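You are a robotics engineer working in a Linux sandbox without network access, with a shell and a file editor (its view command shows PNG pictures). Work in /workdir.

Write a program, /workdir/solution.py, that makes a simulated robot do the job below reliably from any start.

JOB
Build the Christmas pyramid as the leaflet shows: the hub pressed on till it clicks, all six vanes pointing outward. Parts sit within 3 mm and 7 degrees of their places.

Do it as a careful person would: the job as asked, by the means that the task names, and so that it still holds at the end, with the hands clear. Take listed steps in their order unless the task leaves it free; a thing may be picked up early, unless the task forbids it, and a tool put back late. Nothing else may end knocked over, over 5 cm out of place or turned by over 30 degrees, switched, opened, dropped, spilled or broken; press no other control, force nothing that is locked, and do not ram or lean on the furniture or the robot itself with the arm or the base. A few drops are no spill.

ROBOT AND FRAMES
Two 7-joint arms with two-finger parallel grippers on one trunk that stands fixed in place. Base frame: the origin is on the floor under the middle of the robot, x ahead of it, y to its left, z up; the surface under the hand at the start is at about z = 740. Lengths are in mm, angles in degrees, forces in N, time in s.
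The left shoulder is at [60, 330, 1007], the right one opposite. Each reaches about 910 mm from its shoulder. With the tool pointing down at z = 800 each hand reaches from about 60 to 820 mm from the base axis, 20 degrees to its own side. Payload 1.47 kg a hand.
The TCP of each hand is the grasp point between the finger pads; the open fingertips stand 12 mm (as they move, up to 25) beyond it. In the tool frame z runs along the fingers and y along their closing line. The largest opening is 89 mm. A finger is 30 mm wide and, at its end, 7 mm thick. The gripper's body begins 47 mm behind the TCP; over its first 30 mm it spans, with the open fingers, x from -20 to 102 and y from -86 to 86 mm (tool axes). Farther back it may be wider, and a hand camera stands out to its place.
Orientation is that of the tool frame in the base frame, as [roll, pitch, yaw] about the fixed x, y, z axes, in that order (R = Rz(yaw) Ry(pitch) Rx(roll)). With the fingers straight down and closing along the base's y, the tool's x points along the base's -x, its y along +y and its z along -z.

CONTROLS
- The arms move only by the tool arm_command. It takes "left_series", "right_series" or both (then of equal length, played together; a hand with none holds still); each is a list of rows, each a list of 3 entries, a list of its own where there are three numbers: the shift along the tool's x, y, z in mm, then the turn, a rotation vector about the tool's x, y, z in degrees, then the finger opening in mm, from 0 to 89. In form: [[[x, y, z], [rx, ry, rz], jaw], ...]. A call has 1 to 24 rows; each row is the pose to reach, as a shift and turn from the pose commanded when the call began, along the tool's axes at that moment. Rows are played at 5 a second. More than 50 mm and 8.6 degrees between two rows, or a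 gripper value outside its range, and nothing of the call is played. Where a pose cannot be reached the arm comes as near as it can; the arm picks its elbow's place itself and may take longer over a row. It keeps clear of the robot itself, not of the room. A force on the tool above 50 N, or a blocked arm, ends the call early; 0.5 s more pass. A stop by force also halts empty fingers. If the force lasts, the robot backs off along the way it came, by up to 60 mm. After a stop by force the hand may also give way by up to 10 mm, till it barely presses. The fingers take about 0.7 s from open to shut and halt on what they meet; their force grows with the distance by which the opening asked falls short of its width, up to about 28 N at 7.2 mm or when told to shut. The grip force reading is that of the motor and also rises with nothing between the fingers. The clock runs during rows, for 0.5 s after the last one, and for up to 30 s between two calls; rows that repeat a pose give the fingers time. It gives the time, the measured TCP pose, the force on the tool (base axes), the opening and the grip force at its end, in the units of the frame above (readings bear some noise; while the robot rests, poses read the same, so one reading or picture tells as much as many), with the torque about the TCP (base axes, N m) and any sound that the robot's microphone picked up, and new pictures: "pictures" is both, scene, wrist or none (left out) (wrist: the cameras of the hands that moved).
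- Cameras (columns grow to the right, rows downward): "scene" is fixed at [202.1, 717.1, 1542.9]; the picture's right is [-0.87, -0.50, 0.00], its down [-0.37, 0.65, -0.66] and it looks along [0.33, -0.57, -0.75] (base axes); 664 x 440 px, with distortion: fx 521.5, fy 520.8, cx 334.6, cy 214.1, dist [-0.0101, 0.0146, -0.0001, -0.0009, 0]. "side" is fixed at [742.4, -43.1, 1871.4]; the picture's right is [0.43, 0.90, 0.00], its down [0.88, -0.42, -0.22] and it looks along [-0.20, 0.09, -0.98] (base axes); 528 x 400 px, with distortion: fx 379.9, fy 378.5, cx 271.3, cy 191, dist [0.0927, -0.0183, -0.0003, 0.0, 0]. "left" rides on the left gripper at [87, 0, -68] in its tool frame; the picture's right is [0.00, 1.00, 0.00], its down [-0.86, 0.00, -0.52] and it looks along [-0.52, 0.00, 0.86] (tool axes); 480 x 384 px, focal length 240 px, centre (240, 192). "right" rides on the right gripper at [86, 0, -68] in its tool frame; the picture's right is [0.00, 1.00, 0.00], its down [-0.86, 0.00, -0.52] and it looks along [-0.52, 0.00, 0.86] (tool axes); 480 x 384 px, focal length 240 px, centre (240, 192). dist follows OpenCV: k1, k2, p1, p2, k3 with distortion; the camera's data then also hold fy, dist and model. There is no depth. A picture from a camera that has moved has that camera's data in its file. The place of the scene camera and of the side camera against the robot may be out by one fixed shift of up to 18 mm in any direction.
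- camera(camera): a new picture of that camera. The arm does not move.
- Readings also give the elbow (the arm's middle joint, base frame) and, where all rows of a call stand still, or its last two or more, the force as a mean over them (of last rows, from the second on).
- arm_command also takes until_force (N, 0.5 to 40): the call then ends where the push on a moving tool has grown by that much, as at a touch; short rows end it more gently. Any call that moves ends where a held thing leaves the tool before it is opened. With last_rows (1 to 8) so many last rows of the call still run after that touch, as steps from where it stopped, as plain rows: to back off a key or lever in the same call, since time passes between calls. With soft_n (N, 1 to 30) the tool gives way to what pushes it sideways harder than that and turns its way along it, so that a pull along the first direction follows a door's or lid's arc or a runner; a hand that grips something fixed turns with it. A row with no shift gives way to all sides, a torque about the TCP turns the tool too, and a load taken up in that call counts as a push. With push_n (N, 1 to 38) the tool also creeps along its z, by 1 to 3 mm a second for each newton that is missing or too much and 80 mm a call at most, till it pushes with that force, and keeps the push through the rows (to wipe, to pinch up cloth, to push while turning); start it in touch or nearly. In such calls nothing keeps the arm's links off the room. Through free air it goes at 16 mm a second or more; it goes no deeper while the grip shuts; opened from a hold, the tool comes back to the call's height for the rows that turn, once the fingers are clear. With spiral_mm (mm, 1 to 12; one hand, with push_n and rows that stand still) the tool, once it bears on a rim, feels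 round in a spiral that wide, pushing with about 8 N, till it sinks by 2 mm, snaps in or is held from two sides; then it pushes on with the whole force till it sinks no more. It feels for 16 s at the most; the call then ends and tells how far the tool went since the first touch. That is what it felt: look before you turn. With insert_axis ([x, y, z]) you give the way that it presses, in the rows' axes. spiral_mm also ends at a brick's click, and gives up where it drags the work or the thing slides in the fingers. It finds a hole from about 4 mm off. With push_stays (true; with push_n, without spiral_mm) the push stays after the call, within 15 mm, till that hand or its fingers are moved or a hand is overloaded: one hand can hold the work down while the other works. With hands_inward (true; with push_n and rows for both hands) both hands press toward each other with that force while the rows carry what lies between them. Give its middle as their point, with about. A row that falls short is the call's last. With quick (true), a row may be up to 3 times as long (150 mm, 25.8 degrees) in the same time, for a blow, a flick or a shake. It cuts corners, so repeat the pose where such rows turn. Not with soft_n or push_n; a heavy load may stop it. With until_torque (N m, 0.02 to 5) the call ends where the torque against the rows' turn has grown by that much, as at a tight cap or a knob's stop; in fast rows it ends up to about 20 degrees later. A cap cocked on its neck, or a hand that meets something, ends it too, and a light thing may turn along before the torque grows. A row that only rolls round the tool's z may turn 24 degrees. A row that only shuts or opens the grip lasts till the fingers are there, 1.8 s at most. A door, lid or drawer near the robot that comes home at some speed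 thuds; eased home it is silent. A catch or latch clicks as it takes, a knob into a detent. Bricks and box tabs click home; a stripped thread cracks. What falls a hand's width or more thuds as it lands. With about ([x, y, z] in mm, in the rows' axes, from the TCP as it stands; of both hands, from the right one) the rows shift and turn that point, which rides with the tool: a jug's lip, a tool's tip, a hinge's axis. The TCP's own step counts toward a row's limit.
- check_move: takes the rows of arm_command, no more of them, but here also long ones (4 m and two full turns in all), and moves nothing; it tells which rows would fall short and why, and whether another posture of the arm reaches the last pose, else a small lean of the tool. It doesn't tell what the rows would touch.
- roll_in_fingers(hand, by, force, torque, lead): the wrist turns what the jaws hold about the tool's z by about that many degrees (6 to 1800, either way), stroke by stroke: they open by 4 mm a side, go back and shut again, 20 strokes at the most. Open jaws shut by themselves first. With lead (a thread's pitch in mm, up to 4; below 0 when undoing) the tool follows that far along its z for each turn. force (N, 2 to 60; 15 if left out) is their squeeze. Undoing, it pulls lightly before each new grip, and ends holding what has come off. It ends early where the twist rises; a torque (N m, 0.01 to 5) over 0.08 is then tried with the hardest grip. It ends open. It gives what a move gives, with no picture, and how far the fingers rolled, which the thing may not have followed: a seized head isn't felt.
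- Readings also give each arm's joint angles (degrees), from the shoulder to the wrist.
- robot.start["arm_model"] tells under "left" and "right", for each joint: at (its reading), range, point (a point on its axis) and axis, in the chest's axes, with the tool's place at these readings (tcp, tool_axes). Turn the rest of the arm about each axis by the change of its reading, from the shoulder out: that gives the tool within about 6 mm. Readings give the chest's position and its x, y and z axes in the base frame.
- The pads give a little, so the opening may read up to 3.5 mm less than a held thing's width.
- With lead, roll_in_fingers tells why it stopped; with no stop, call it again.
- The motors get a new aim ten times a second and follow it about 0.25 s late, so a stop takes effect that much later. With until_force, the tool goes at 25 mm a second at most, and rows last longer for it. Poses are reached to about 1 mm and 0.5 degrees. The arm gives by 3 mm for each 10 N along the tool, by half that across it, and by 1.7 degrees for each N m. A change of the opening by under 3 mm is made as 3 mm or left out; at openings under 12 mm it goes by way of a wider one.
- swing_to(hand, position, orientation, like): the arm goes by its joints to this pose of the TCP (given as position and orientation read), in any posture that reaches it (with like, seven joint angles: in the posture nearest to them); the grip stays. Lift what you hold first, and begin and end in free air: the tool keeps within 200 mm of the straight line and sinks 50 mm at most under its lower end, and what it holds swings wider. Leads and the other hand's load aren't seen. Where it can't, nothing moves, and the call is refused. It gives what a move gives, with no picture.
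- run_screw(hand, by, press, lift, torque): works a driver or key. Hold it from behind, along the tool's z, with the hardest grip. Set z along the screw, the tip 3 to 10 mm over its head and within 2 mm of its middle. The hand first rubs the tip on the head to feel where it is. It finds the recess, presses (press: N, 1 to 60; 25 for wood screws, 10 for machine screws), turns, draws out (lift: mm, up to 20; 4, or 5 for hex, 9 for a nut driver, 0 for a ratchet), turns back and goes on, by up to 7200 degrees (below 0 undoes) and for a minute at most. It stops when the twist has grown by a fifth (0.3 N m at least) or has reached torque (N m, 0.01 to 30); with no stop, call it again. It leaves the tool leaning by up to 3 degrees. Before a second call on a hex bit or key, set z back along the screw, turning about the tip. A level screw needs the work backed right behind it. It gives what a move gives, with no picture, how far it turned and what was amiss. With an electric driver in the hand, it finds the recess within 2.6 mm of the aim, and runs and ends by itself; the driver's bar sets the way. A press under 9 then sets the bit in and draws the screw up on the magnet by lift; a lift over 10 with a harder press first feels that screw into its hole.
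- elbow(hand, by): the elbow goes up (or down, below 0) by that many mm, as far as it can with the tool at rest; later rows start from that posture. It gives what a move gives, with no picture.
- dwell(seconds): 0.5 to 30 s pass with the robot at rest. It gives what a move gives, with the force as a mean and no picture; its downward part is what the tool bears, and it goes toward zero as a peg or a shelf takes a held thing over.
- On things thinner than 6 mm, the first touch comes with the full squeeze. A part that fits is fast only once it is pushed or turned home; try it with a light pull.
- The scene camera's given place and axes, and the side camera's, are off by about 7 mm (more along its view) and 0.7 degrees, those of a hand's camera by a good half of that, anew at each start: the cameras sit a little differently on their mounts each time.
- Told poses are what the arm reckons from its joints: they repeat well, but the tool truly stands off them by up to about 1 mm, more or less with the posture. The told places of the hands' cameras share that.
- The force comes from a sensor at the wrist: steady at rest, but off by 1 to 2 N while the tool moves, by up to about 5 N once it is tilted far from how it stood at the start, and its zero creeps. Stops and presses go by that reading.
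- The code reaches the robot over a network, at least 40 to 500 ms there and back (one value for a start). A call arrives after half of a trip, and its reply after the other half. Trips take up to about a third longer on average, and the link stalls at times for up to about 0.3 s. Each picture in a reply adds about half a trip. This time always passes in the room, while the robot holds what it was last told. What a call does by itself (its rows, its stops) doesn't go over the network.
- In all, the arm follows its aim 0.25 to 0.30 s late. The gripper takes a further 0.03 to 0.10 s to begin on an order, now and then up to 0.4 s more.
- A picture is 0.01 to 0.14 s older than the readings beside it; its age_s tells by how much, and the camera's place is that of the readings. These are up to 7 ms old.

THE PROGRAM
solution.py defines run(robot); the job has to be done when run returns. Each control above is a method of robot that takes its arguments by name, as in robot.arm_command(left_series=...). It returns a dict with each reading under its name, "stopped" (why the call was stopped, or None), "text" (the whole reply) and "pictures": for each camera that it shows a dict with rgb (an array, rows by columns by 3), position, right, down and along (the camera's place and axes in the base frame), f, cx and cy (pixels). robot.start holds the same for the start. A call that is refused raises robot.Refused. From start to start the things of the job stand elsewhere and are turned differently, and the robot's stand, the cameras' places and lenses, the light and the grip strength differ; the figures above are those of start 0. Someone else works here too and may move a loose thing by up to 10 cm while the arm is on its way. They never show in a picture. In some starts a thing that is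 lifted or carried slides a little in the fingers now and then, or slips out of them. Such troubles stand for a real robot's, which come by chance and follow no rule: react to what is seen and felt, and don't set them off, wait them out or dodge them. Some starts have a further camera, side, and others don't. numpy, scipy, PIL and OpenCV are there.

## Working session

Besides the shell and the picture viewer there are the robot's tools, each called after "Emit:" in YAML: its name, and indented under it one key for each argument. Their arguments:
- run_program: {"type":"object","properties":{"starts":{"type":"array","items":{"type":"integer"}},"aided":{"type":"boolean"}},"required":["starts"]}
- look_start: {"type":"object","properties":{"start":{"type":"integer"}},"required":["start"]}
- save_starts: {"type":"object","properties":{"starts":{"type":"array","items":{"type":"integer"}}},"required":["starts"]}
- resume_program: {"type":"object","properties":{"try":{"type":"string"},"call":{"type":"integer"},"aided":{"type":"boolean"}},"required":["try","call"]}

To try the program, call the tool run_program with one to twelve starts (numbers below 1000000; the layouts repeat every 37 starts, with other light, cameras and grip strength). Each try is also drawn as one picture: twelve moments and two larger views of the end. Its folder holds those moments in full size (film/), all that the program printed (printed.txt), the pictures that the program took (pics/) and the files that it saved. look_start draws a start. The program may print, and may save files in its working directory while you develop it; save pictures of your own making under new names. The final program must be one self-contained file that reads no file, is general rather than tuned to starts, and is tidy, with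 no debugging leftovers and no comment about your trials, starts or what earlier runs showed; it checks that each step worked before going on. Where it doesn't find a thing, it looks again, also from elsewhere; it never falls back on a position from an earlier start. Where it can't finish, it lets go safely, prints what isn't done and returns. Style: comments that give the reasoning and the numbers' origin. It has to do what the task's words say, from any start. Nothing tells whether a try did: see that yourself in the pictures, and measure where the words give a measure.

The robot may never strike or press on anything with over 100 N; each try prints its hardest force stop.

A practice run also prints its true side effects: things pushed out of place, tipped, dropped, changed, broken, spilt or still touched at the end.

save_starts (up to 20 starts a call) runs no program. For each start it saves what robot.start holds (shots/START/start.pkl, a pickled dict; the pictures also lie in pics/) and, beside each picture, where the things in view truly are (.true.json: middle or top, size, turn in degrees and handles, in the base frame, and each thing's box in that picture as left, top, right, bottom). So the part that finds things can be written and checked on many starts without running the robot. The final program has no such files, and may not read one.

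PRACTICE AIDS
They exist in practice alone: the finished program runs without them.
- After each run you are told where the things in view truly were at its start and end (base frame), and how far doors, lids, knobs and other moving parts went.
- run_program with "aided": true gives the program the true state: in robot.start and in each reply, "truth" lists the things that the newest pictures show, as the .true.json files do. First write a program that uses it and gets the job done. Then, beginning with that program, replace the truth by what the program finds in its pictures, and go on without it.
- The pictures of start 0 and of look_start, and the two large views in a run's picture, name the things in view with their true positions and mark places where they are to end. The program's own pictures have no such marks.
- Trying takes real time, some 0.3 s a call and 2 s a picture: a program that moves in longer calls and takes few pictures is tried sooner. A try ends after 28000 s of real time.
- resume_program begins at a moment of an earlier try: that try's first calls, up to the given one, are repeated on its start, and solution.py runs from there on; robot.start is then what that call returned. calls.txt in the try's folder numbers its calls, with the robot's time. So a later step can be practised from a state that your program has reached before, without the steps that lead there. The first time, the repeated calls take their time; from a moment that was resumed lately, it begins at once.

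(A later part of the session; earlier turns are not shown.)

```bash
cd /workdir && cat src/p3_vision.py src/p3b_search.py
```

```text
# ---------------------------------------------------------------------------------------------
# Pictures
# ---------------------------------------------------------------------------------------------

def ramp(value, zero, one):
    return np.clip((value - zero) / (one - zero), 0, 1)


def sample(image, uv, border=cv2.BORDER_REPLICATE):
    """The image between its pixels. A pixel's middle is at its index plus a half."""
    flat = (uv.reshape(-1, uv.shape[-2], 2) - 0.5).astype(np.float32)
    out = cv2.remap(image, flat, None, cv2.INTER_LINEAR, borderMode=border)
    return out.reshape(uv.shape[:-1] + image.shape[2:])


class View:
    """One picture, its camera's pose, and the grippers that may hide things in it."""

    def __init__(self, picture, tool, mount, screens, cloth):
        self.rgb = cv2.GaussianBlur(picture['rgb'].astype(np.float32), (0, 0), 0.6)
        self.size = np.array(self.rgb.shape[1::-1])
        self.f, self.centre = picture['f'], np.array([picture['cx'], picture['cy']])
        self.tool, self.mount, self.screens, self.cloth = tool, mount, screens, cloth
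        self.maps = {}
        self.earlier = False  # whether the part in the fingers has been moved since

    @property
    def camera(self):
        return self.tool @ self.mount.at

    @property
    def eye(self):
        return self.camera[:3, 3]

    def project(self, points):
        camera = self.camera
        local = (points - camera[:3, 3]) @ camera[:3, :3]
        depth = np.maximum(local[..., 2], 5.0)
        return local[..., :2] / depth[..., None] * self.f + self.centre, depth

    def rays(self, uv):
        flat = (np.asarray(uv, float) - self.centre) / self.f
        return np.concatenate([flat, np.ones_like(flat[..., :1])], -1) @ self.camera[:3, :3].T

    def at_height(self, uv, z):
        rays = self.rays(uv)
        return self.eye + rays * (z - self.eye[2]) / np.minimum(rays[..., 2:], -1e-3)

    def shows(self, uv, border=4):
        return ((uv > border) & (uv < self.size - border)).all(-1)

    def may_show(self, shape, at):
        """Whether any of the ball round a shape lies within the picture's half diagonal of 52 degrees."""
        local = apply(inv(self.camera) @ at, shape.middle)
        return angle(local, Z) < 52 + np.degrees(np.arcsin(min(shape.radius / norm(local), 1)))

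    def colour(self, which):
        if which not in self.maps:
            self.maps[which] = colour_map(self.rgb, self.cloth, which)
        return self.maps[which]

    def mask(self, pieces, grow=0):
        """Which pixels the convex pieces cover, each given by its corners in the base frame."""
        covered = np.zeros(self.size[::-1], np.uint8)
        for corners in pieces:
            uv, depth = self.project(corners)
            if depth.max() > 10:
                cv2.fillConvexPoly(covered, cv2.convexHull((uv * 4 - 2).astype(np.int32)), 1, shift=2)
        return cv2.dilate(covered, np.ones((2 * grow + 1,) * 2, np.uint8)) > 0

    @cached_property
    def screened(self):
        """Which pixels the robot hides. The gripper's own housing fills the last 22 rows."""
        out = self.mask([apply(at, corners) for shape, at in self.screens for corners in shape.corners], 3)
        out[-22:] = True
        return out


def hidden(eye, points, screens):
    """Which of the points lie behind one of the (shape, pose) screens."""
    out = np.zeros(len(points), bool)
    if not len(points):
        return out
    rays = points - eye
    for shape, at in screens:
        to_middle = apply(at, shape.middle) - eye
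        along = np.clip(rays @ to_middle / (rays ** 2).sum(1), 0, 1)
        near = ~out & (norm(rays * along[:, None] - to_middle) < shape.radius)
        if near.any():
            back = inv(at)
            out[near] = (shape.entries(apply(back, eye), apply(back, points[near])) < 1).any(1)
    return out


def outline(view, shape, at, screens, spacing):
    """Samples of the shape's visible outline and hole rims, about `spacing` pixels apart.

    Gives their places on the shape, their outward normals in the picture, the colour inside of
    each, and the share of a full step that each stands for.
    """
    eye = apply(inv(at), view.eye)
    front = shape.planes[:, :3] @ eye + shape.planes[:, 3] > 0
    rim = front[shape.face_a] != front[shape.face_b]
    a, b, piece = shape.edge_a[rim], shape.edge_b[rim], shape.piece[rim]
    inner, colour = shape.centres[piece], shape.colours[piece]
    for hole in shape.holes:
        middle = hole.mean(0)
        if unit(np.cross(hole[0] - middle, hole[1] - middle)) @ unit(eye - middle) > 0.25:
            a, b = np.vstack([a, hole]), np.vstack([b, np.roll(hole, 1, 0)])
            inner = np.vstack([inner, np.tile(middle, (len(hole), 1))])
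            colour = np.r_[colour, np.full(len(hole), HOLE)]
            piece = np.r_[piece, np.full(len(hole), -1)]
    # A hole's rim is short but sharp, and it is what the parts go into, so it gets more samples.
    steps = norm(view.project(apply(at, a))[0] - view.project(apply(at, b))[0]) / spacing
    steps = np.minimum(steps * np.where(colour == HOLE, 2.5, 1), 200)
    count = np.ceil(steps).astype(int)
    edge = np.repeat(np.arange(len(a)), count)
    share = (np.arange(len(edge)) - np.repeat(np.cumsum(count) - count, count) + 0.5) / count[edge]
    points = a[edge] + share[:, None] * (b - a)[edge]
    outward = unit(np.cross(a - eye, b - eye))
    outward = (outward * np.sign(((a - inner) * outward).sum(1))[:, None])[edge]
    colour, piece, weight = colour[edge], piece[edge], steps[edge] / count[edge]
    uv, depth = view.project(apply(at, points))
    pixel = outward * (depth / view.f)[:, None]
    # No edge shows where a piece is hidden by another, or passes before one of its own colour.
    entries = shape.entries(eye, points + 0.7 * pixel)
    entries[piece[:, None] == np.arange(entries.shape[1])] = np.inf
    alike = shape.colours == colour[:, None]
    seen = view.shows(uv) & (depth > 20) & ~((entries < 0.995) | (alike & np.isfinite(entries))).any(1)
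    # An edge needs some free pixels on both sides, but the surface that a part stands on is no screen.
    beside = points + 3 * pixel
    for spots, hiders in ((points - 2 * pixel, [*view.screens, *screens]), (beside, view.screens),
                          (beside + 7 * unit(eye - points), screens)):
        seen[seen] = ~hidden(view.eye, apply(at, spots[seen]), hiders)
    normal = unit(outward @ at[:3, :3].T @ view.camera[:3, :2])
    return points[seen], normal[seen], colour[seen], weight[seen]


def find_edges(view, uv, normal, colour, reach):
    """Looks along each normal for steps of colour that fit the part; gives the best three."""
    offsets = np.arange(-reach - 2, reach + 2.01, 0.5)
    line = uv[:, None] + offsets[:, None] * normal[:, None]
    across = (normal[:, ::-1] * [1, -1])[:, None] * np.where(colour == HOLE, 0.5, 1.0)[:, None, None]
    rgb = sum(sample(view.rgb, line + side * across) for side in (-1, 0, 1)) / 3
    step = rgb[:, 2:] - rgb[:, :-2]
    size = norm(step)[:, 2:-2]
    level = norm(rgb)[:, 4:-4] + 40
    match = np.zeros(line.shape[:2])
    for which in np.unique(colour):
        if which not in (HOLE, STEEL):
            match[colour == which] = sample(view.colour(which), line[colour == which]) / 255
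    inside, outside = match[:, :-8], match[:, 8:]
    fits = (0.1 + 0.9 * inside) * (1 - 0.6 * outside)
    brighter = step.sum(2)[:, 3:-3] > 0
    fits[colour == HOLE] = brighter[colour == HOLE]
    fits[colour == BLACK] *= brighter[colour == BLACK]
    fits[colour == STEEL] = 0.6
    if GREEN in colour:
        # The firs' paint mirrors a bright ground, so that toward their outline they are merely dark.
        green = colour == GREEN
        fits[green] = np.maximum(fits[green], 0.6 * brighter[green] * sample(view.colour(SHEEN), line[green])[:, :-8] / 255)
    before, here, after = size[:, :-2], size[:, 1:-1], size[:, 2:]
    contrast = here / level
    worth = fits * ramp(contrast, 0.015, 0.07) * (1 + contrast) * ((here >= before) & (here > after))
    peak = offsets[4:-4] + 0.25 * (before - after) / np.minimum(before - 2 * here + after, -1e-6)
    best = np.argsort(-worth, 1)[:, :3]
    return np.take_along_axis(peak, best, 1), np.take_along_axis(worth, best, 1)


class Body:
    """A shape whose pose is to be measured, with how far off its guessed pose may be.

    `doubt` is along and about the axes of `joint` (mm, degrees), a pose in the body's own frame.
    """

    def __init__(self, shape, at, doubt, joint=None):
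        self.shape, self.at = shape, at.copy()
        self.joint = pose(shape.middle) if joint is None else joint
        self.guess, self.doubt = at.copy(), np.asarray(doubt, float)
        self.support, self.length = 0.0, 0.0

    def strayed(self):
        move = inv(self.guess @ self.joint) @ self.at @ self.joint
        return np.r_[move[:3, 3], rotvec(move)]

    def nudge(self, step):
        self.at = squared(self.at @ self.joint @ pose(step[:3]) @ turn(step[3:]) @ inv(self.joint))

    def rates(self, points, directions):
        """How far points move along directions (both in the body's frame) for each unit of a nudge."""
        directions = directions @ self.joint[:3, :3]
        return np.c_[directions, np.radians(np.cross(apply(inv(self.joint), points), directions))]

    def shape_in(self, view):
        return self.shape

    def unsure(self, point):
        """The largest standard error of a point of the body."""
        lever = self.rates(np.tile(point, (3, 1)), np.eye(3))
        return np.sqrt(np.linalg.eigvalsh(lever @ self.covariance @ lever.T)[-1])


def fit(views, bodies, screens=(), reaches=(8, 5, 3, 2), slack=0.05, spacing=4.0, mounts=()):
    """Moves the bodies till their outlines lie on the edges in the views.

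    Each round looks for edges within a shorter reach (pixels) and solves a robust least squares
    problem. Every view after the first may shift by about `slack` mm, since two arms, or two
    postures of one, do not reckon quite alike. Leaves in each body the share of its outline that
    lies on edges (support), that outline's length in pixels, and its pose's covariance.
    `mounts` are bodies that stand for the hand cameras, if their places are to be measured too.
    """
    free = [*bodies, *mounts]
    first_shift = 6 * len(free)
    doubt = np.concatenate([body.doubt for body in free] + [np.repeat(np.r_[0.01, np.broadcast_to(slack, len(views))[1:]], 3)])
    shifts = np.zeros((len(views), 3))
    for reach in reaches:
        found = []
        for (v, view), (k, body) in itertools.product(enumerate(views), enumerate(bodies)):
            moved = pose(shifts[v])
            at = moved @ body.at
            if not body.shape_in(view) or not view.may_show(body.shape, at):
                continue
            others = [(other.shape, moved @ other.at) for other in bodies if other is not body and other.shape_in(view)]
            points, normal, colour, weight = outline(view, body.shape_in(view), at, [*screens, *others], spacing)
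            if not len(points):
                continue
            uv, depth = view.project(apply(at, points))
            # Pixels along the normal for each mm that the point moves, in the camera's axes.
            pull = np.c_[normal * view.f, -(normal * (uv - view.centre)).sum(1)] / depth[:, None]
            row = np.zeros((len(points), len(doubt)))
            row[:, 6 * k:6 * k + 6] = body.rates(points, pull @ view.camera[:3, :3].T @ at[:3, :3])
            row[:, first_shift + 3 * v:first_shift + 3 * v + 3] = pull @ view.camera[:3, :3].T
            if view.mount in mounts:
                m = 6 * free.index(view.mount)
                row[:, m:m + 6] = -view.mount.rates(apply(inv(view.camera) @ at, points), pull)
            found.append((row, *find_edges(view, uv, normal, colour, reach), weight, np.full(len(points), k)))
        if not found:
            for body in bodies:
                body.support, body.length, body.covariance = 0.0, 0.0, np.diag(body.doubt ** 2)
            return bodies
        row, place, worth, weight, owner = map(np.concatenate, zip(*found))
        strayed = np.concatenate([body.strayed() for body in free] + [shifts.ravel()])
        step, every = np.zeros(len(doubt)), np.arange(len(row))
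        for width in reach * np.array([0.8, 0.55, 0.4, 0.3, 0.25]):
            miss = place - (row @ step)[:, None]
            trust = worth / (1 + (miss / width) ** 2) ** 2
            best = trust.argmax(1)
            # Neighbouring samples err alike, so each counts as if it were good to 0.7 px only.
            weighted = row.T * (weight * np.minimum(trust[every, best], 1) / 0.7 ** 2)
            information = weighted @ row + np.diag(doubt ** -2.0)
            step = np.linalg.solve(information, weighted @ place[every, best] - strayed / doubt ** 2)
        for k, body in enumerate(free):
            body.nudge(step[6 * k:6 * k + 6])
        shifts += step[first_shift:].reshape(-1, 3)
    on_edge = (ramp(worth, 0.08, 0.3) * ramp(np.abs(place - (row @ step)[:, None]), 1.4, 0.7)).max(1)
    covariance = np.linalg.inv(information)
    for k, body in enumerate(free):
        mine = weight * (owner == k)
        body.length = mine.sum() * spacing
        body.support = (mine * on_edge).sum() / max(mine.sum(), 1e-6)
        body.covariance = covariance[6 * k:6 * k + 6, 6 * k:6 * k + 6]
    return bodies


def cloth_colour(rgb):
    """The colour of the green table in a picture, or None where too little of it shows."""
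    r, g, b = np.moveaxis(rgb[::3, ::3].astype(float) + 1, 2, 0)
    green = (g > 1.12 * r) & (g < 1.9 * r) & (g > 1.02 * b) & (g > 70)
    if green.mean() < 0.03:
        return None
    lit = green & (g >= np.percentile(g[green], 40))
    return np.array([np.median(channel[lit]) for channel in (r, g, b)])


def colour_map(rgb, cloth, which):
    """How well each pixel fits one of the kit's colours, from 0 to 255.

    Colours are taken as logarithmic ratios to the table's, which removes a camera's cast and gain.
    The bounds lie halfway between the ranges that the kit's colours take in light and in shade.
    """
    r, light, b = np.moveaxis(np.log((rgb + 6) / (cloth + 6).astype(np.float32)), 2, 0)
    red, blue = r - light, b - light
    darkwood = ramp(blue + 1.15 * red, .40, .47)
    factors = {
        WOOD: lambda: (ramp(red, .14, .24), 1 - darkwood, ramp(blue, .04, -.01), ramp(blue, -.44, -.34), ramp(light, -.85, -.6)),
        BROWN: lambda: (ramp(red, .3, .42), ramp(red + .8 * blue, .72, .62), ramp(blue, -.42, -.32),
                        np.maximum(darkwood, ramp(light, -.6, -.8))),
        RED: lambda: (ramp(red + .8 * blue, .6, .8),),
        GREEN: lambda: (ramp(red - .2 * ramp(light, -.7, -1.1), -.07, -.18),),
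        SHEEN: lambda: (ramp(red, .22, .13), ramp(light, -.15, -.35)),
        WHITE: lambda: (ramp(red, .12, .18), ramp(red, .42, .35), ramp(blue, -.02, .03), ramp(blue, .23, .18), ramp(light, -.6, -.3)),
        BRASS: lambda: (ramp(blue, -.26, -.42), ramp(red, .1, .2)),
        BLACK: lambda: (ramp(light, -.7, -1.0), ramp(red, .0, .12)),
        CLOTH: lambda: (ramp(np.abs(red), .14, .07), ramp(np.abs(blue), .14, .07)),
    }
    return (255 * np.prod(factors[which](), 0)).astype(np.uint8)


# ---------------------------------------------------------------------------------------------
# Finding things
# ---------------------------------------------------------------------------------------------

# The colour by which each part is sought, and the turns about its own z that leave it the same.
MAIN_COLOUR = {'spindle': WHITE, 'hub': WOOD, 'bar': RED, 'post': WOOD, 'candle': RED, 'fir': GREEN, 'vane': WOOD}
PERIOD = {'base': 180, 'cup': 0, 'spindle': 120, 'hub': 60, 'bar': 180, 'post': 0, 'candle': 0, 'fir': 0, 'vane': 360}


def screens_of(things, *without):
    return [(thing.shape, thing.at) for thing in things if thing not in without]


def evidence(view, colour, things=()):
    """+1 where the colour shows, -1 where it doesn't, 0 where something known accounts for the pixel."""
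    known = [piece for thing in things for piece, own in zip(thing.pieces(), thing.shape.colours)
             if thing.kind not in SLABS or own in (colour, WHITE, BRASS)]
    out = view.colour(colour) / np.float32(127.5) - 1
    out[view.screened | view.mask(known, 3)] = 0
    return out


def from_above(views, maps, grid):
    """The mean of the views' maps at a level grid of points, drawn toward 0 where few views tell."""
    total, weight = np.zeros((2, *grid.shape[:2]), np.float32)
    for view, image in zip(views, maps):
        uv, depth = view.project(grid)
        seen = sample(image, uv, cv2.BORDER_CONSTANT) * (depth > 50)
        total += seen
        weight += np.abs(seen)
    return total / (weight + 0.7)


def level_grid(bounds, step, z):
    (x0, y0), (x1, y1) = bounds
    return np.stack(np.broadcast_arrays(*np.ix_(np.arange(x0, x1, step), np.arange(y0, y1, step)), z), -1)


def find_table(views):
    """The corners (near right, far left) of the green table top, as far as the views show it."""
    grid = level_grid(((100, -1000), (1500, 1000)), 8, TABLE)
    green = from_above(views, [evidence(view, CLOTH) for view in views], grid) > 0.3
    green = grid[ndimage.binary_opening(green, np.ones((5, 5)))][:, :2]
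    return np.array([green.min(0), green.max(0)]) if len(green) > 500 else None


def find_slab(kind, views, things, table):
    """Finds one of the large flat things: its colours within its outline, and not around it."""
    shape, step = SHAPES[kind], 4
    grid = level_grid(table + [[-20], [20]], step, TABLE + (5 if kind == 'leaflet' else BOARD_TOP))
    pieces = {colour: np.flatnonzero(shape.colours == colour)[-4:] for colour in set(shape.colours)}
    plans = {colour: from_above(views, [evidence(view, colour, things) for view in views], grid) for colour in pieces}
    size = step * int(norm(shape.points[:, :2]).max() / step + 5)
    square = level_grid(((-size, -size), (size + 1, size + 1)), step, 0.0)
    kernels = {}
    for colour, chosen in pieces.items():
        gap = np.min([shape.gaps(square.reshape(-1, 3) + shape.centres[k, 2] * Z)[:, k] for k in chosen], 0)
        front = square[..., 0].ravel() < (40 if kind == 'leaflet' else np.inf)  # behind the leaflet all is white
        inside, around = front & (gap < 0), front & (gap > 3) & (gap < 16)
        kernels[colour] = (inside / inside.sum() - around / around.sum()).reshape(square.shape[:2]) / 2 / len(pieces)
    best = (0.35, None)
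    for yaw in (range(-45, 46, 3) if kind == 'leaflet' else range(0, 180, 3)):
        spin = cv2.getRotationMatrix2D((size / step, size / step), yaw, 1)
        score = sum(cv2.filter2D(plans[colour], -1, cv2.warpAffine(kernel, spin, kernel.shape), borderType=cv2.BORDER_CONSTANT)
                    for colour, kernel in kernels.items())
        if score.max() > best[0]:
            best = (score.max(), pose((*grid.reshape(-1, 3)[score.argmax(), :2], TABLE)) @ turn(yaw * Z))
    if best[1] is None:
        return None
    # The base is nearly square, so only its edges and holes tell which way it is turned.
    bodies = [fit(views, [Body(shape, best[1] @ turn(yaw * Z), (8, 8, 0.5, 0.1, 0.1, 3))], screens_of(things),
                  reaches=(10, 6, 3, 2), slack=0.5, spacing=6)[0] for yaw in ((0, 90) if kind == 'base' else (0,))]
    best = max(bodies, key=merit)
    return Thing(kind, flat_on_table(best.at), views) if merit(best) > 0.4 else None


def flat_on_table(at):
    return pose((*at[:2, 3], TABLE)) @ turn(azimuth(at[:3, 0]) * Z)


@lru_cache(maxsize=None)
def patches(kind):
    """Even samples of the part's surface in its main colour, with normals as long as their share of it."""
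    shape, random = SHAPES[kind], np.random.default_rng(0)
    hulls = [hull for hull, colour in zip(shape.hulls, shape.colours) if colour == MAIN_COLOUR[kind]]
    corners = np.vstack([hull.points[hull.simplices] for hull in hulls])
    normals = np.vstack([hull.equations[:, :3] for hull in hulls])
    areas = norm(np.cross(corners[:, 1] - corners[:, 0], corners[:, 2] - corners[:, 0]))
    chosen = random.choice(len(areas), 3000, p=areas / areas.sum())
    points = (corners[chosen] * random.dirichlet((1, 1, 1), len(chosen))[..., None]).sum(1)
    outside = shape.gaps(points + 0.3 * normals[chosen]).min(1) > 0
    points, normals = points[outside], normals[chosen][outside]
    keep, far = [0], np.inf
    while len(keep) < 110:
        far = np.minimum(far, norm(points - points[keep[-1]]) + 4 * norm(normals - normals[keep[-1]]))
        keep.append(far.argmax())
    return points[keep], normals[keep] * 4 / len(keep)


def lying(kind):
    """How a part is turned when it lies on its side, as follows from its outline."""
    if kind == 'vane':
        return [turn(-7 * Y) @ turn(roll * X) for roll in (-86, 94)]
    return [turn({'fir': 95, 'spindle': 107}.get(kind, 90) * X)]


@lru_cache(maxsize=None)
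def attitudes(kind):
    """Orientations to try for a part: upright ones, lying ones, and random ones for all the rest."""
    yaws = [turn(yaw * Z) for yaw in range(0, 360, 8)]
    return (np.array(yaws[:1 if PERIOD[kind] < 180 else None])[:, :3, :3],
            np.array([yaw @ rest for yaw in yaws for rest in lying(kind)])[:, :3, :3],
            Rotation.random(2000 if kind == 'vane' else 200, random_state=0).as_matrix())


def cover(kind, axes, places, views, maps):
    """For many poses, how much of the part's colour the part would cover, less the rest that it would."""
    points, normals = patches(kind)
    turned = axes.transpose(0, 2, 1)
    world = points @ turned + places[:, None]
    score = 0
    for view, image in zip(views, maps):
        facing = np.maximum((unit(view.eye - world[:, 0])[:, None] @ axes)[:, 0] @ normals.T, 0)
        score = score + (facing * sample(image, view.project(world)[0], cv2.BORDER_CONSTANT)).sum(1)
    sunk = TABLE - 3 - world[..., 2].min(1)
    return score / len(views) - 0.03 * np.maximum(sunk, 0)


def best_views(views, point, count):
    """The views that show a point largest, from directions that differ."""
    shown = []
    for view in views:
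        uv, depth = view.project(point)
        if depth > 50 and view.shows(uv, 10) and not view.screened[int(uv[1]), int(uv[0])]:
            shown.append(view)
    chosen = []
    while shown and len(chosen) < count:
        chosen.append(min(shown, key=lambda view: norm(view.eye - point) * (
            1 + sum(ramp(angle(view.eye - point, other.eye - point), 30, 0) for other in chosen))))
        shown.remove(chosen[-1])
    return chosen


def guesses_at(kind, point, views, maps):
    """A few unlike poses in which the part would best cover the patch of its colour at a point.

    The best poses are shaken at random by ever less, and each keeps the best of its variants.
    """
    random, points = np.random.default_rng(0), patches(kind)[0]
    middle, found = points.mean(0), []
    length = np.linalg.svd(points - middle, full_matrices=False)[2][0]
    anchors = middle + np.outer((-1, 0, 1), length) * np.std(points @ length)
    for axes, free, wanted in zip(attitudes(kind), (Z, Z, np.ones(3)), (1, 2, 4 if kind == 'vane' else 1)):
        axes, places = np.tile(axes, (3, 1, 1)), np.vstack([point - axes @ anchor for anchor in anchors])
        scores = cover(kind, axes, places, views, maps)
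        for keep, size in ((25, 8), (15, 6), (10, 4), (6, 2.5), (5, 1.5)):
            order = np.argsort(-scores)[:keep * wanted]
            jitter = random.normal(size=(2, len(order), 16, 3)) * size * (np.arange(16) > 0)[:, None]
            centres = np.repeat(places[order] + axes[order] @ middle, 16, 0) + jitter[0].reshape(-1, 3)
            axes = Rotation.from_rotvec(jitter[1].reshape(-1, 3) * free, degrees=True).as_matrix() @ np.repeat(axes[order], 16, 0)
            places = centres - axes @ middle
            scores = cover(kind, axes, places, views, maps)
            order = scores.reshape(-1, 16).argmax(1) + 16 * np.arange(len(order))
            axes, places, scores = axes[order], places[order], scores[order]
        wanted += len(found)
        for k in np.argsort(-scores):
            at = pose(places[k], axes[k])
            if len(found) < wanted and all(differ(kind, at, other) > 7 for _, other in found):
                found.append((scores[k], at))
    best = max(score for score, _ in found)
    return [at for score, at in found if score >= best - 0.5 * abs(best)]


def differ(kind, a, b):
    """How far the part's ends are apart in two poses, its likeness under turns left aside."""
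    marks = {'vane': ((0, 0, 0), (0, 0, 48), (75, 0, 28))}.get(kind, np.outer((0, SHAPES[kind].points[:, 2].max()), Z))
    if kind == 'bar':
        marks = np.array([(90, 0, 8), (-90, 0, 8)])
        return min(norm(apply(a, marks) - apply(b, marks[::way])).max() for way in (1, -1))
    return norm(apply(a, marks) - apply(b, marks)).max()


def look_alikes(kind, at):
    """The poses that may be mistaken for this one: end over end, or turned by part of a period."""
    shape = SHAPES[kind]
    if kind == 'vane':
        return [at @ turn(180 * X, BLADE[:3, 3])]
    if kind in ('spindle', 'hub'):
        return [at @ turn(yaw * Z) for yaw in range(15, PERIOD[kind], 15)]
    if kind == 'bar':
        return [at @ turn(90 * X, shape.middle)]
    return [at @ turn(180 * X, shape.middle)] * int(at[2, 2] < 0.9)


def upright(at, about):
    return turn_onto(at[:3, 2], Z, apply(at, about)) @ at


def best_fit(kind, guesses, views, screens):
    """Fits each guess to the edges, then the best one's look-alikes, and returns the best body."""
    shape = SHAPES[kind]

    def fitted(at, reaches):
        # The bar is alike on both faces, and none of the others can stand on its head.
        if at[2, 2] < (0 if kind == 'bar' else -0.9):
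            at = at @ turn(180 * X, shape.middle)
        standing = angle(at[:3, 2], Z) < 7
        tilt = 1.0 if standing else 8
        body = Body(shape, upright(at, shape.middle) if standing else at, (4, 4, 4, tilt, tilt, 10 if PERIOD[kind] else 0.1))
        return fit(views, [body], screens, reaches, slack=0.4, spacing=3)[0]

    best = max((fitted(at, (6, 4, 2)) for at in guesses), key=merit)
    if best.support > 0.35:
        best = max((fitted(at, (5, 3, 2)) for at in [best.at, *look_alikes(kind, best.at)]), key=merit)
    return best


def merit(body):
    return body.support * body.length / (body.length + 30)


def overlap(kind, at, thing):
    """The share of a part's surface that lies on or in another thing."""
    return (thing.shape.gaps(apply(inv(thing.at) @ at, patches(kind)[0])).min(1) < 1.5).mean()


def find_parts(kind, count, views, things, bounds, top=TABLE + 60):
    """Finds up to `count` more parts of a kind within bounds, starting from patches of their colour."""
    found, colour = [], MAIN_COLOUR[kind]
    maps = {view: evidence(view, colour, things) for view in views}
    grids = np.array([level_grid(bounds, 4, z) for z in np.arange(TABLE + 6, top, 8)])
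    grown = [cv2.dilate(image, np.ones((3, 3))) for image in maps.values()]
    solid = ramp(np.array([from_above(views, grown, grid) for grid in grids]), 0.2, 0.6)
    size = {'spindle': 20, 'hub': 16}.get(kind, 7)
    peaks = ndimage.gaussian_filter(solid, (0.7, size / 4, size / 4), mode='constant')
    for _ in range(count + 8):
        if len(found) == count or peaks.max() < 0.1:
            break
        point = grids.reshape(-1, 3)[peaks.argmax()]
        peaks[norm(grids - point) < 2.5 * size] = 0
        near = best_views(views, point, 4)
        if not near:
            continue
        body = best_fit(kind, guesses_at(kind, point, near, [maps[view] for view in near]), near, screens_of(things + found))
        covered = cover(kind, body.at[None, :3, :3], body.at[None, :3, 3], near, [maps[view] for view in near])[0]
        TRACE.append((kind, point, body, covered, len(near)))
        # A bright ground bleeds into the rim of a small part, so good edges may make up for some colour.
        if (merit(body) + 0.5 * min(covered - 0.05, 0) > 0.55
                and all(overlap(kind, body.at, thing) < 0.35 for thing in things + found if thing.kind not in SLABS)):
            found.append(Thing(kind, body.at, near))
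            for view, image in maps.items():
                image[view.mask(found[-1].pieces(), 2)] = 0
            nearby = norm(grids - found[-1].middle) < found[-1].shape.radius + 40
            peaks[nearby] *= found[-1].shape.gaps(apply(inv(body.at), grids[nearby] * (1, 1, 0) + point * Z)).min(1) > 12
    return found

TRACE = []
```

```bash
cd /workdir && cat src/p4_arm.py src/p5_motion.py; cat mk.sh; cat t5.py
```

```text
# ---------------------------------------------------------------------------------------------
# Arms
# ---------------------------------------------------------------------------------------------

OPEN = 89.0  # the fingers' widest opening


def dot(a, b):
    return (a * b).sum(-1)


def wrap(degrees):
    return (degrees + 180) % 360 - 180


class Chain:
    """One arm's kinematics in the base frame. Each of its axes is square to the next."""

    def __init__(self, start, side):
        model = start['arm_model'][side]
        moved = pose(start['chest position'], np.transpose(start['chest axes']))
        self.axes, self.points = np.zeros((2, 7, 3))
        for j, (reading, axis, point) in enumerate(zip(model['at'], unit(model['axis']), np.array(model['point']))):
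            self.axes[j], self.points[j] = moved[:3, :3] @ axis, apply(moved, point)
            moved = moved @ turn(-reading * axis, point)
        self.tool = moved @ pose(model['tcp'], np.transpose(model['tool_axes']))
        self.shoulder = self.points[0]
        # A margin of 10 degrees leaves room for the robot's own choice of elbow during rows. The
        # tighter bounds on the elbow and the wrist keep the arm from folding onto itself.
        self.low, self.high = (np.array(model['range']) + [10, -10]).T
        self.low[5], self.high[[3, 5]] = -70, (160, 140)
        self.zero = self.angles(self.axes)
        self.last = np.arange(self.low[6], self.high[6] + 1, 5.0)
        self.back = np.array([inv(self.tool) @ turn(-a * self.axes[6], self.points[6]) for a in self.last])

    def angles(self, axes):
        """Each of the first six joints' angles, as the turn from the axis before to the axis after."""
        before = np.concatenate([np.broadcast_to(self.axes[1], axes[..., :1, :].shape), axes[..., :5, :]], -2)
        after = axes[..., 1:, :]
        return np.degrees(np.arctan2(dot(np.cross(before, after), axes[..., :6, :]), dot(before, after)))

    def forward(self, joints):
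        """The tool's poses, and the points on the joints' axes, for rows of joint angles."""
        moved, points = np.tile(np.eye(4), (len(joints), 1, 1)), []
        for axis, point, degrees in zip(self.axes, self.points, np.transpose(joints)):
            points.append(moved[:, :3, :3] @ point + moved[:, :3, 3])
            step = np.tile(np.eye(4), (len(joints), 1, 1))
            step[:, :3, :3] = Rotation.from_rotvec(np.outer(degrees, axis), degrees=True).as_matrix()
            step[:, :3, 3] = point - step[:, :3, :3] @ point
            moved = moved @ step
        return moved @ self.tool, np.stack(points, 1)

    def postures(self, tools):
        """All postures for the tool poses: whose each is, its joint angles, and how awkward it is.

        With the last joint's angle chosen, the wrist's place and axis are known. The distance from
        the shoulder gives the elbow's angle, and the arm's plane follows since the forearm is square
        to the wrist's axis. Vectors in the arm's plane are written as complex numbers.
        """
        last, back = self.last, self.back
        line = (tools[:, None, :3] @ (back @ np.r_[self.points[5], 1])[..., None])[..., 0] - self.shoulder
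        wrist = (tools[:, None, :3, :3] @ (back[:, :3, :3] @ self.axes[5])[..., None])[..., 0]
        plane = self.axes[2] + 1j * np.cross(self.axes[3], self.axes[2])
        upper, fore = (self.points[3] - self.shoulder) @ plane, (self.points[5] - self.points[3]) @ plane
        # The last 8 mm of the reach are left unused: there the elbow is nearly straight.
        spare = abs(upper) + abs(fore) - 8 - norm(line)
        owner, which = np.nonzero((spare > 0) & (norm(line) > 150))
        line, wrist, spare = line[owner, which], wrist[owner, which], spare[owner, which]
        bend = np.arccos((dot(line, line) - abs(upper) ** 2 - abs(fore) ** 2) / (2 * abs(upper * fore)))
        elbow = np.exp(1j * (np.angle(upper / fore) + bend))
        pointing = np.exp(-1j * np.angle(upper + fore * elbow))
        third, fifth = pointing, (self.axes[4] @ plane) * elbow * pointing
        line = unit(line)
        across = wrist - dot(wrist, line)[:, None] * line
        cosine = -fifth.real / fifth.imag * dot(wrist, line) / np.maximum(norm(across), 1e-9)
        found = []
        keep = np.flatnonzero(np.abs(cosine) < 1)
        line, across, cosine = line[keep], unit(across[keep]), cosine[keep, None]
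        for way in (1, -1):
            side = cosine * across + way * np.sqrt(1 - cosine ** 2) * np.cross(line, across)
            upper_axis, fore_axis, arm = (c.real[:, None] * line + c.imag[:, None] * side
                                          for c in (third[keep], fifth[keep], upper * pointing[keep]))
            # The elbow belongs above the line from the shoulder to the wrist.
            raised = dot(unit(arm - dot(arm, line)[:, None] * line), unit(Z - line[:, 2:] * line))
            for flip in (1, -1):
                axes = np.stack([np.broadcast_to(self.axes[0], line.shape),
                                 flip * unit(np.cross(self.axes[0], upper_axis)), upper_axis, np.cross(line, side),
                                 fore_axis, wrist[keep], tools[owner[keep], :3, :3] @ (self.axes[6] @ self.tool[:3, :3])], 1)
                joints = np.c_[wrap(self.angles(axes) - self.zero), last[which[keep]]]
                margin = np.minimum(joints - self.low, self.high - joints).min(1)
                awkward = (3 * (1 - raised) + (joints[:, 2] / 110) ** 2 + (joints[:, 4] / 130) ** 2
                           + ramp(margin, 25, 0) ** 2 + 1.5 * ramp(spare[keep], 40, 0) ** 2)
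                good = (margin >= 0) & (raised > 0.1)
                found.append((owner[keep][good], joints[good], awkward[good]))
        return map(np.concatenate, zip(*found))

    def solve(self, tools, like, effort=1.0):
        """For each pose the best posture and its cost, which is infinite where there is none.

        Turning a joint 200 degrees away from `like` costs `effort`.
        """
        tools = np.reshape(tools, (-1, 4, 4))
        like = np.broadcast_to(like, (len(tools), 7))
        best, costs = np.array(like), np.full(len(tools), np.inf)
        for first in range(0, len(tools), 500):
            owner, joints, cost = self.postures(tools[first:first + 500])
            owner = owner + first
            cost = cost + effort * norm(joints - like[owner]) / 200
            order = np.lexsort((cost, owner))
            order = order[np.unique(owner[order], return_index=True)[1]]
            best[owner[order]], costs[owner[order]] = joints[order], cost[order]
        return best, costs

    def balls(self, joints):
        """Balls (x, y, z, radius) that enclose the links; the last six enclose the gripper."""
        tools, points = self.forward(np.reshape(joints, (-1, 7)))
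        shoulder, elbow, wrist = points[:, 0], points[:, 3], points[:, 5]
        balls = [(shoulder + share * (elbow - shoulder), 70) for share in (0.35, 0.7, 1)]
        balls += [(elbow + share * (wrist - elbow), 66) for share in (0.2, 0.4, 0.6, 0.8, 1)]
        balls += [(tools[:, :3] @ (*place, 1), radius) for place, radius in (
            ((0, 0, -255), 52), ((0, 0, -205), 48),
            ((0, 0, -160), 52), ((-8, 0, -105), 60), ((0, 42, -50), 48), ((0, -42, -50), 48), ((0, 0, -5), 50),
            ((90, 0, -84), 30))]
        return np.stack([np.c_[centre, np.full(len(centre), radius)] for centre, radius in balls], 1)


class Mishap(Exception):
    """A step did not go as planned; the job goes on from whatever is then seen."""


class Arm:
    """One arm: its latest readings, its moves, and what it holds."""

    def __init__(self, robot, side):
        self.robot, self.side = robot, side
        self.chain = Chain(robot.start, side)
        self.cloth = np.full(3, 128.0)  # the table's colour in this hand's pictures
        self.jaw, self.last_move, self.clicked = OPEN, None, False
        self.held, self.hold = None, None  # the thing in the fingers, and the plan for it
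        self.in_hand, self.gripped = None, None  # its pose in the tool as last measured, and as it was gripped
        self.read(robot.start)
        # The camera's told place on the hand is off by some 4 mm and 0.4 degrees, says the task.
        told = robot.start['pictures'][side]
        self.mount = Body(None, inv(self.at) @ frame(told['position'], told['down'], told['along']), (5, 5, 5, 0.4, 0.4, 0.4), pose())

    def read(self, reply):
        side = self.side
        self.at = pose(reply[f'{side}_position'],
                       Rotation.from_euler('xyz', reply[f'{side}_orientation'], degrees=True).as_matrix())
        self.joints = np.array(reply[f'{side}_joint angles'])
        self.width = reply[f'{side}_width']
        self.force = np.array(reply.get(f'{side}_mean force', reply[f'{side}_force']))
        self.stopped = reply['stopped']
        self.clicked = self.clicked or any(word in str(reply.get('heard')) for word in ('snap', 'click'))
        if self.held:
            self.held.at = self.at @ self.in_hand
        if self.stopped or reply.get('heard'): log('   !', self.side[0], 'touch' if 'as much as was asked' in str(self.stopped) else str(self.stopped)[:90], reply.get('heard', ''))

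    def rows(self, poses, **options):
        """Plays the poses as rows. They count from the measured pose, so a steady lag cancels."""
        if self.last_move == 'swing':
            self.settle()
        steps = [inv(self.at) @ at for at in poses]
        series = [[step[:3, 3].tolist(), rotvec(step).tolist(), float(self.jaw)] for step in steps]
        self.read(self.robot.arm_command(**{f'{self.side}_series': series}, pictures='none', **options))
        self.last_move = 'rows'

    def move(self, *goals, step=25.0, rest=1, **options):
        """Moves along straight lines through the goals, `step` mm a row; a stop ends the move."""
        poses, last = [], self.at
        for goal in goals:
            distance, degrees = apart(last, goal)
            count = int(max(distance / step, degrees / 7)) + 1
            poses += [between(last, goal, (k + 1) / count) for k in range(count)]
            last = goal
        poses += [last] * rest
        for part in np.array_split(poses, (len(poses) + 23) // 24):
            self.rows(part, **options)
            if self.stopped:
                return

    def come_down(self, goal):
        """Comes to a pose from above, in two calls.

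        The joints stick, which leaves the tool up to 0.8 mm short. The first call takes up that
        slack the way that the second call, and any move on downward, will need it.
        """
        if self.at[2, 3] < goal[2, 3] + 4.5:
            self.move(pose(6 * Z) @ goal, step=3)
        for height in (2.5, 0):
            self.move(pose(height * Z) @ goal, step=4)

    def shift(self, by, **options):
        self.move(pose(by) @ self.at, **options)

    def set_jaw(self, opening):
        self.jaw = opening
        self.rows([self.at] * 2)

    def swing(self, joints, goal=None):
        goal = self.chain.forward([joints])[0][0] if goal is None else goal
        self.read(self.robot.swing_to(
            hand=self.side, position=goal[:3, 3].tolist(), like=np.asarray(joints).tolist(),
            orientation=Rotation.from_matrix(goal[:3, :3]).as_euler('xyz', degrees=True).tolist()))
        self.last_move = 'swing'

    def settle(self):
        """A swing returns while the tool still has about a millimetre to go, and rows with half of that."""
        if self.last_move:
            stopped = self.stopped
            self.read(self.robot.dwell(seconds=0.5))
            self.last_move, self.stopped = None, stopped

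    @property
    def emptied(self):
        """Whether the fingers have shut further than the part lets them."""
        return self.width < 0.35 * self.hold.grip.width

    def screens(self, tool=None):
        opening = round(self.width)
        return [(shape, self.at if tool is None else tool) for shape in (pads(opening), links(opening))]


# ---------------------------------------------------------------------------------------------
# Keeping clear
# ---------------------------------------------------------------------------------------------

ROOMY = 20.0  # gaps beyond this are not told apart
ARMS_APART = 25.0  # least gap between the balls of the two arms


class Obstacles:
    """Some things as they stand now, with the table, and the wall behind it at x = `wall`."""

    def __init__(self, things, wall, lowest=TABLE):
        self.wall, self.lowest = wall, lowest
        self.points = np.vstack([apply(thing.at, thing.shape.skin) for thing in things] + [np.zeros((1, 3))])
        self.columns = self.points.T.copy()
        self.slabs = [(bare_slab(thing.kind), thing.at) for thing in things if thing.kind in SLABS]

    @cached_property
    def tree(self):
        return cKDTree(self.points)

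    def around(self, point):
        """Leaves the gripper's checks to the points within its length of a place, which is quicker."""
        self.columns = self.points[norm(self.points - point) < 290].T.copy()
        return self

    def flat_gaps(self, points):
        """Each point's distance from the table, the wall, and the faces of the large things."""
        columns = points.reshape(-1, 3).T
        gaps = np.minimum(columns[2] - self.lowest, self.wall - columns[0])
        for shape, at in self.slabs:
            local, near = shape.near(at, columns, ROOMY)
            if len(local):
                gaps[near] = np.minimum(gaps[near], shape.gaps(local)[:, 0])
        return gaps.reshape(points.shape[:-1])

    def hand_gap(self, tool, opening, enough=ROOMY):
        """How far the gripper is from everything. Its body counts as 4 mm larger than its fingers."""
        shape, (corners, extra) = half_hand(round(opening)), hand_corners(round(opening))
        gap = min((self.flat_gaps(apply(tool, corners)) - extra).min(), enough)
        local = shape.near(tool, self.columns, gap + 4, mirrored=True)[0]
        if len(local):
            gap = min(gap, (shape.gaps(local).min(1) - 4 * ramp(fingertip(opening) - local[:, 2], 25, 60)).min())
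        return gap

    def ball_gaps(self, balls):
        near = self.tree.query(balls[..., :3], distance_upper_bound=balls[..., 3].max() + ROOMY)[0]
        return np.minimum(np.minimum(near, self.flat_gaps(balls[..., :3])) - balls[..., 3], ROOMY)

    def load_gap(self, thing, at):
        points = apply(at, thing.shape.skin[::3])
        return min(self.tree.query(points, distance_upper_bound=ROOMY)[0].min(), self.flat_gaps(points).min())


@lru_cache(maxsize=None)
def bare_slab(kind):
    return Shape([(SHAPES[kind].corners[0], WOOD)])


def arm_gaps(balls, others):
    """The gap between each posture's balls and the other arm's."""
    others = others.reshape(-1, 4)
    return (norm(balls[:, :, None, :3] - others[:, :3]) - balls[:, :, None, 3] - others[:, 3]).min((1, 2))


def at_trunk(balls):
    """Whether a wrist or hand is at the trunk, which lies behind x = 130 and up to 150 mm over the shoulders."""
    return ((balls[:, 6:, 0] - balls[:, 6:, 3] < 130) & (balls[:, 6:, 2] - balls[:, 6:, 3] < 1160)).any(1)


def best_way(nodes, clear):
    """The quickest way from the first posture to the second by way of others, or None.

    A leg is only checked once it lies on the quickest way that is left.
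    """
    queue, reached = [(0.0, 0.0, [0])], set()
    while queue:
        _, spent, way = heapq.heappop(queue)
        here = way[-1]
        if here in reached or (here and not clear(nodes[way[-2]], nodes[here])):
            continue
        if here == 1:
            return [nodes[k] for k in way[1:]]
        reached.add(here)
        for k in set(range(len(nodes))) - reached:
            more = spent + 60 + np.abs(nodes[k] - nodes[here]).max()
            heapq.heappush(queue, (more + (k != 1) * (60 + np.abs(nodes[k] - nodes[1]).max()), more, way + [k]))
    return None


def grown_way(chain, start, goal, home, clear):
    """Grows trees of random legs from both ends of a way, mostly homeward, till one leg joins them."""
    random, trees = np.random.default_rng(0), ([[start]], [[goal]])
    for order in (1, -1) * 300:
        mine, others = trees[::order]
        branch = mine[random.integers(len(mine))]
        step = random.uniform(0, 0.4) * (home - branch[-1]) + random.uniform(3, 18) * random.normal(size=7) * (1, 1, 1, 1, 2, 2, 2)
        node = np.clip(branch[-1] + step, chain.low, chain.high)
        if clear(*(branch[-1], node)[::order]):
            mine.append(branch + [node])
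            first, second = (mine[-1], min(others, key=lambda other: norm(other[-1] - node)))[::order]
            if clear(first[-1], second[-1]):
                return best_way([start, goal, *first[1:], *second[1:]], clear)
    return None


class Mover:
    """Both arms among the things: it finds clear ways for them, and places to look from."""

    def __init__(self, robot):
        self.robot = robot
        self.arms = [Arm(robot, side) for side in ('left', 'right')]
        self.things = []
        self.wall = 800.0  # until the table has been seen, the hands stay well before the leaflet
        self.keep_over = None  # while things may be anywhere, the hands stay over this height

    def other(self, arm):
        return self.arms[arm is self.arms[0]]

    def obstacles(self, *without):
        held = [arm.held for arm in self.arms]
        return Obstacles([thing for thing in self.things if thing not in (*without, *held)], self.wall)

    def barriers(self):
        return [self.obstacles()] + ([Obstacles([], np.inf, self.keep_over)] if self.keep_over else [])

    def gaps_along(self, arm, tools, balls, obstacles):
        """The least gap of the arm, its hand and its load at each step of a way."""
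        rough = obstacles.ball_gaps(balls)
        gaps = rough[:, :-6].min(1) + 8  # the balls are some 8 mm larger than the links
        for k, tool in enumerate(tools):
            if rough[k, -6:].min() < ROOMY:
                gaps[k] = min(gaps[k], obstacles.hand_gap(tool, arm.width))
            if arm.held:
                gaps[k] = min(gaps[k], obstacles.load_gap(arm.held, tool @ arm.in_hand))
        return gaps

    def swing_is_clear(self, arm, first, last, barriers, tight):
        """Whether the arm may go from one posture to the other with all joints turning evenly.

        It keeps 15 mm off everything, but for the ends listed as `tight`; from there the gap has to open.
        """
        way = np.linspace(first, last, int(np.abs(last - first) @ (1, 1, 1, 1, .5, .5, .3) / 2.5) + 2)
        tools, balls = arm.chain.forward(way)[0], arm.chain.balls(way)
        others = self.other(arm).chain.balls(self.other(arm).joints)
        apart_by = arm_gaps(balls, others)
        if apart_by.min() < min(ARMS_APART, apart_by[0] - 1) or at_trunk(balls)[1:].any():
            return False
        if tools[:, 2, 3].min() < tools[[0, -1], 2, 3].min() - 35:  # swing_to allows 50
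            return False
        for obstacles in barriers:
            gaps, needed = self.gaps_along(arm, tools, balls, obstacles), np.full(len(way), 15.0)
            for end in tight:
                far = norm(tools[:, :3, 3] - tools[end, :3, 3])
                needed = np.min([needed, gaps[end] - 2.5 + 0.6 * far, max(gaps[end] - 2.5, 1) + 0.08 * far], 0)
            if (gaps < needed).any():
                return False
        return True

    def home(self, arm):
        """A posture high over the arm's own side, out of the other's way."""
        side = np.sign(arm.chain.shoulder[1])
        return arm.chain.solve(frame((400, 470 * side, 1130), heading(90 + 20 * side), 0.25 * X - Z) @ turn(180 * Z),
                               np.zeros(7))[0][0]

    def route(self, arm, goal, refused, thorough):
        """Postures that lead to the goal: straight there, or by way of higher ones at either end."""
        def raised(joints):
            tool = arm.chain.forward([joints])[0][0]
            inward = unit((arm.chain.shoulder - tool[:3, 3]) * (1, 1, 0))
            shifts = [up * Z + back * inward for up, back in ((60, 0), (130, 15), (220, 50), (300, 110))]
            shifts += [-70 * tool[:3, 2], 50 * Z - 110 * tool[:3, 2]]
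            found, costs = arm.chain.solve([pose(shift) @ tool for shift in shifts], joints, effort=8)
            # Where the arm is stretched too far to go straight up, it can still be lifted at the shoulder.
            lifted = joints - np.outer((9, 20), np.eye(7)[1])
            return [*found[np.isfinite(costs)], *lifted[lifted[:, 1] > arm.chain.low[1]]]

        def clear(first, last):
            return (all(np.abs(np.array([first, last]) - leg).max() > 3 for leg in refused)
                    and self.swing_is_clear(arm, first, last, barriers, [0] * (first is start) + [-1] * (last is goal)))

        start, home, barriers = arm.joints, self.home(arm), self.barriers()
        way = best_way([start, goal, *raised(start), *raised(goal), home, *raised((start + goal) / 2)], clear)
        return way or (grown_way(arm.chain, start, goal, home, clear) if thorough else None)

    def go(self, arm, joints, goal=None, thorough=True):
        """Takes the arm to a posture. Tells whether it got there.

        A way that the robot refuses is tried in shorter parts, and then another way is.
        """
        refused = []
        for attempt in range(4):
            way = self.route(arm, joints, refused, thorough)
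            if way is None:
                break
            try:
                for leg in way:
                    self.sweep(arm, leg, goal if leg is way[-1] else None, 3 if attempt else 1)
                return True
            except self.robot.Refused:
                log('  refused', arm.side, np.round(arm.joints), np.round(leg))
                refused += [np.array([arm.joints, leg])] * bool(attempt)
        return False

    @staticmethod
    def sweep(arm, joints, goal, least_parts):
        """One leg of a way, in parts: swing_to keeps within 200 mm of the straight line, and shuns half turns."""
        arc = arm.chain.forward(np.linspace(arm.joints, joints, 9))[0][:, :3, 3]
        bulge = norm(arc - np.linspace(arc[0], arc[-1], 9)).max()
        parts = max(least_parts, 1 + int(bulge / 140), 1 + int(np.abs(joints - arm.joints).max() / 130))
        for k, step in enumerate(np.linspace(arm.joints, joints, parts + 1)[1:]):
            arm.swing(step, goal if k == parts - 1 else None)
            if arm.stopped:
                raise Mishap(f'the {arm.side} arm was stopped on its way: {arm.stopped}')

    def travel(self, arm, joints, goal=None, others_yield=True):
        """As go; the other arm makes way if it has to."""
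        if not self.go(arm, joints, goal, thorough=False):
            if others_yield:
                self.park(self.other(arm))
            if not self.go(arm, joints, goal):
                raise Mishap(f'the {arm.side} arm finds no clear way')

    def park(self, arm):
        """Sends the arm home; if the other one bars its way, that goes first. Tells whether it moved."""
        home, other = self.home(arm), self.other(arm)
        if np.abs(arm.joints - home).max() < 10:
            return False
        return self.go(arm, home) or (self.go(other, self.home(other)) and self.go(arm, home))

    def make_room(self, arm, postures):
        other = self.other(arm)
        if arm_gaps(arm.chain.balls(postures), other.chain.balls(other.joints)).min() < ARMS_APART + 10:
            self.park(other)

    def screens_of_other(self, arm):
        other = self.other(arm)
        links_ = [(ball(radius - 10), pose(centre)) for *centre, radius in other.chain.balls(other.joints)[0, 2:-6]]
        return [*other.screens(), (HOUSING, other.at), *links_]

    def view_of(self, arm, picture):
        cloth = cloth_colour(picture['rgb'])
        arm.cloth = arm.cloth if cloth is None else cloth
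        return View(picture, arm.at, arm.mount, [*arm.screens(), *self.screens_of_other(arm)], arm.cloth)

    def snap(self, arm):
        for either in self.arms:
            either.settle()
        return self.view_of(arm, self.robot.camera(camera=arm.side)['pictures'][arm.side])

    def viewpoints(self, arm, eyes, target, costs, sights=None, keep_off=(), screens=(), hand_side=(0, 0, 0)):
        """Yields postures that look at the target from one of the eyes, the best first.

        `costs` rates the eyes. `sights` are points that neither the things nor the `screens` should
        hide; `keep_off` are more postures of the other arm to stay clear of; `hand_side` is where
        the gripper had best be.
        """
        other, barriers = self.other(arm), self.barriers()
        rolls = np.arange(-180, 180, 45)
        # The gripper shows at the picture's lower edge, so the camera aims 5 degrees under the target.
        tools = np.array([frame(eye, Z + 0.01 * X, target - eye) @ turn(roll * Z) @ turn(-5 * X) @ inv(arm.mount.at)
                          for eye in eyes for roll in rolls])
        joints, total = arm.chain.solve(tools, arm.joints)
        total = total + np.repeat(costs, len(rolls)) + tools[:, :3, 0] @ hand_side
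        others = other.chain.balls([other.joints, *keep_off])
        screens = [*screens, *screens_of(self.things), *self.screens_of_other(arm)]
        blocked, queue = {}, [(cost, False, k) for k, cost in enumerate(total) if np.isfinite(cost)]
        heapq.heapify(queue)
        while queue:
            cost, rated, k = heapq.heappop(queue)
            eye = k // len(rolls)
            if not rated:
                if eye not in blocked:
                    blocked[eye] = 0 if sights is None else hidden(eyes[eye], sights + 8 * unit(eyes[eye] - sights), screens).mean()
                heapq.heappush(queue, (cost + 5 * blocked[eye], True, k))
                continue
            balls = arm.chain.balls(joints[k])
            if (arm_gaps(balls, others)[0] > ARMS_APART + 5
                    and all(self.gaps_along(arm, tools[k:k + 1], balls, obstacles)[0] > 16 for obstacles in barriers)):
                yield cost, joints[k], tools[k]

    def look_from(self, arm, eyes, target, costs, **wishes):
        """A picture from the best viewpoint that the arm can get to, or None."""
        best = list(itertools.islice(self.viewpoints(arm, eyes, target, costs, **wishes), 6))
        for k, (_, joints, tool) in enumerate(best + best[:1]):
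            if self.go(arm, joints, tool, thorough=k == len(best)):
                return self.snap(arm)
        return None

#!/bin/bash
# usage: mk.sh [extra.py ...]  -> solution.py with the recorder
cd /workdir; cat src/p*.py "$@" rec.py > solution.py; python -m py_compile solution.py
from rp import *
from fake import Fake
def world(i):
    run=[r for r in glob.glob('runs/0*') if int(r.split('start')[1])%37==i and os.path.exists(r+'/rec.pkl')][0]
    start=unpack(pickle.load(open(run+'/rec.pkl','rb'))[2]);m=Builder(Fake(start));w=pickle.load(open(f'worlds/{i}.pkl','rb'))
    m.things=[Thing(k,a) for k,a in w['things']];m.table=w['table'];m.lowest=TABLE;m.wall=m.table[1,0]-10
    for a in m.arms: a.joints=m.home(a)
    return m
def sh(h): return f"{h.arm.side[0]}w{h.grip.width:.0f}l{h.lean}t{angle(h.end.tool[:3,2],-Z):.0f}({h.weakness:.1f},{h.cost:.1f})"
def show(p):
    return f"{p.cost:.1f} "+(sh(p.pick)+'=>' if p.meeting else '')+sh(p.place)
def skip(m,kind):
    while m.free_seats(kind):
        parts=[t for t in m.all_of(kind) if not t.seat];s=m.free_seats(kind)[0]
        if not parts: parts=[Thing(kind,np.eye(4))];m.things+=parts
        parts[0].at=m.seat_pose(s);parts[0].seat=s
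if __name__=='__main__':
  for i in map(int,sys.argv[2:]):
    m=world(i)
    for kind in ORDER:
        o=[]
        if kind in sys.argv[1] or sys.argv[1]=='all':
          while m.free_seats(kind):
            parts=[t for t in m.all_of(kind) if not t.seat];t0=time.time()
            if not parts: o.append('MISSING');break
            picks=[h for t in parts for h in m.picks(t)]
            p=m.plan(picks,kind)
            if not p:
                o.append('NONE %.0fs '%(time.time()-t0)+' '.join(f'{np.round(t.middle)} t{t.tilt:.0f} y{t.at[2,1]:.1f} picks {sum(1 for h in picks if h.part is t and h.end)}' for t in parts));break
            o.append(show(p)+' T%.0f %.0fs'%(p.pick.part.tilt,time.time()-t0))
            p.pick.part.at=m.seat_pose(p.place.end.seat);p.pick.part.seat=p.place.end.seat
          print(i,kind,' | '.join(o),flush=True)
        skip(m,kind)
```

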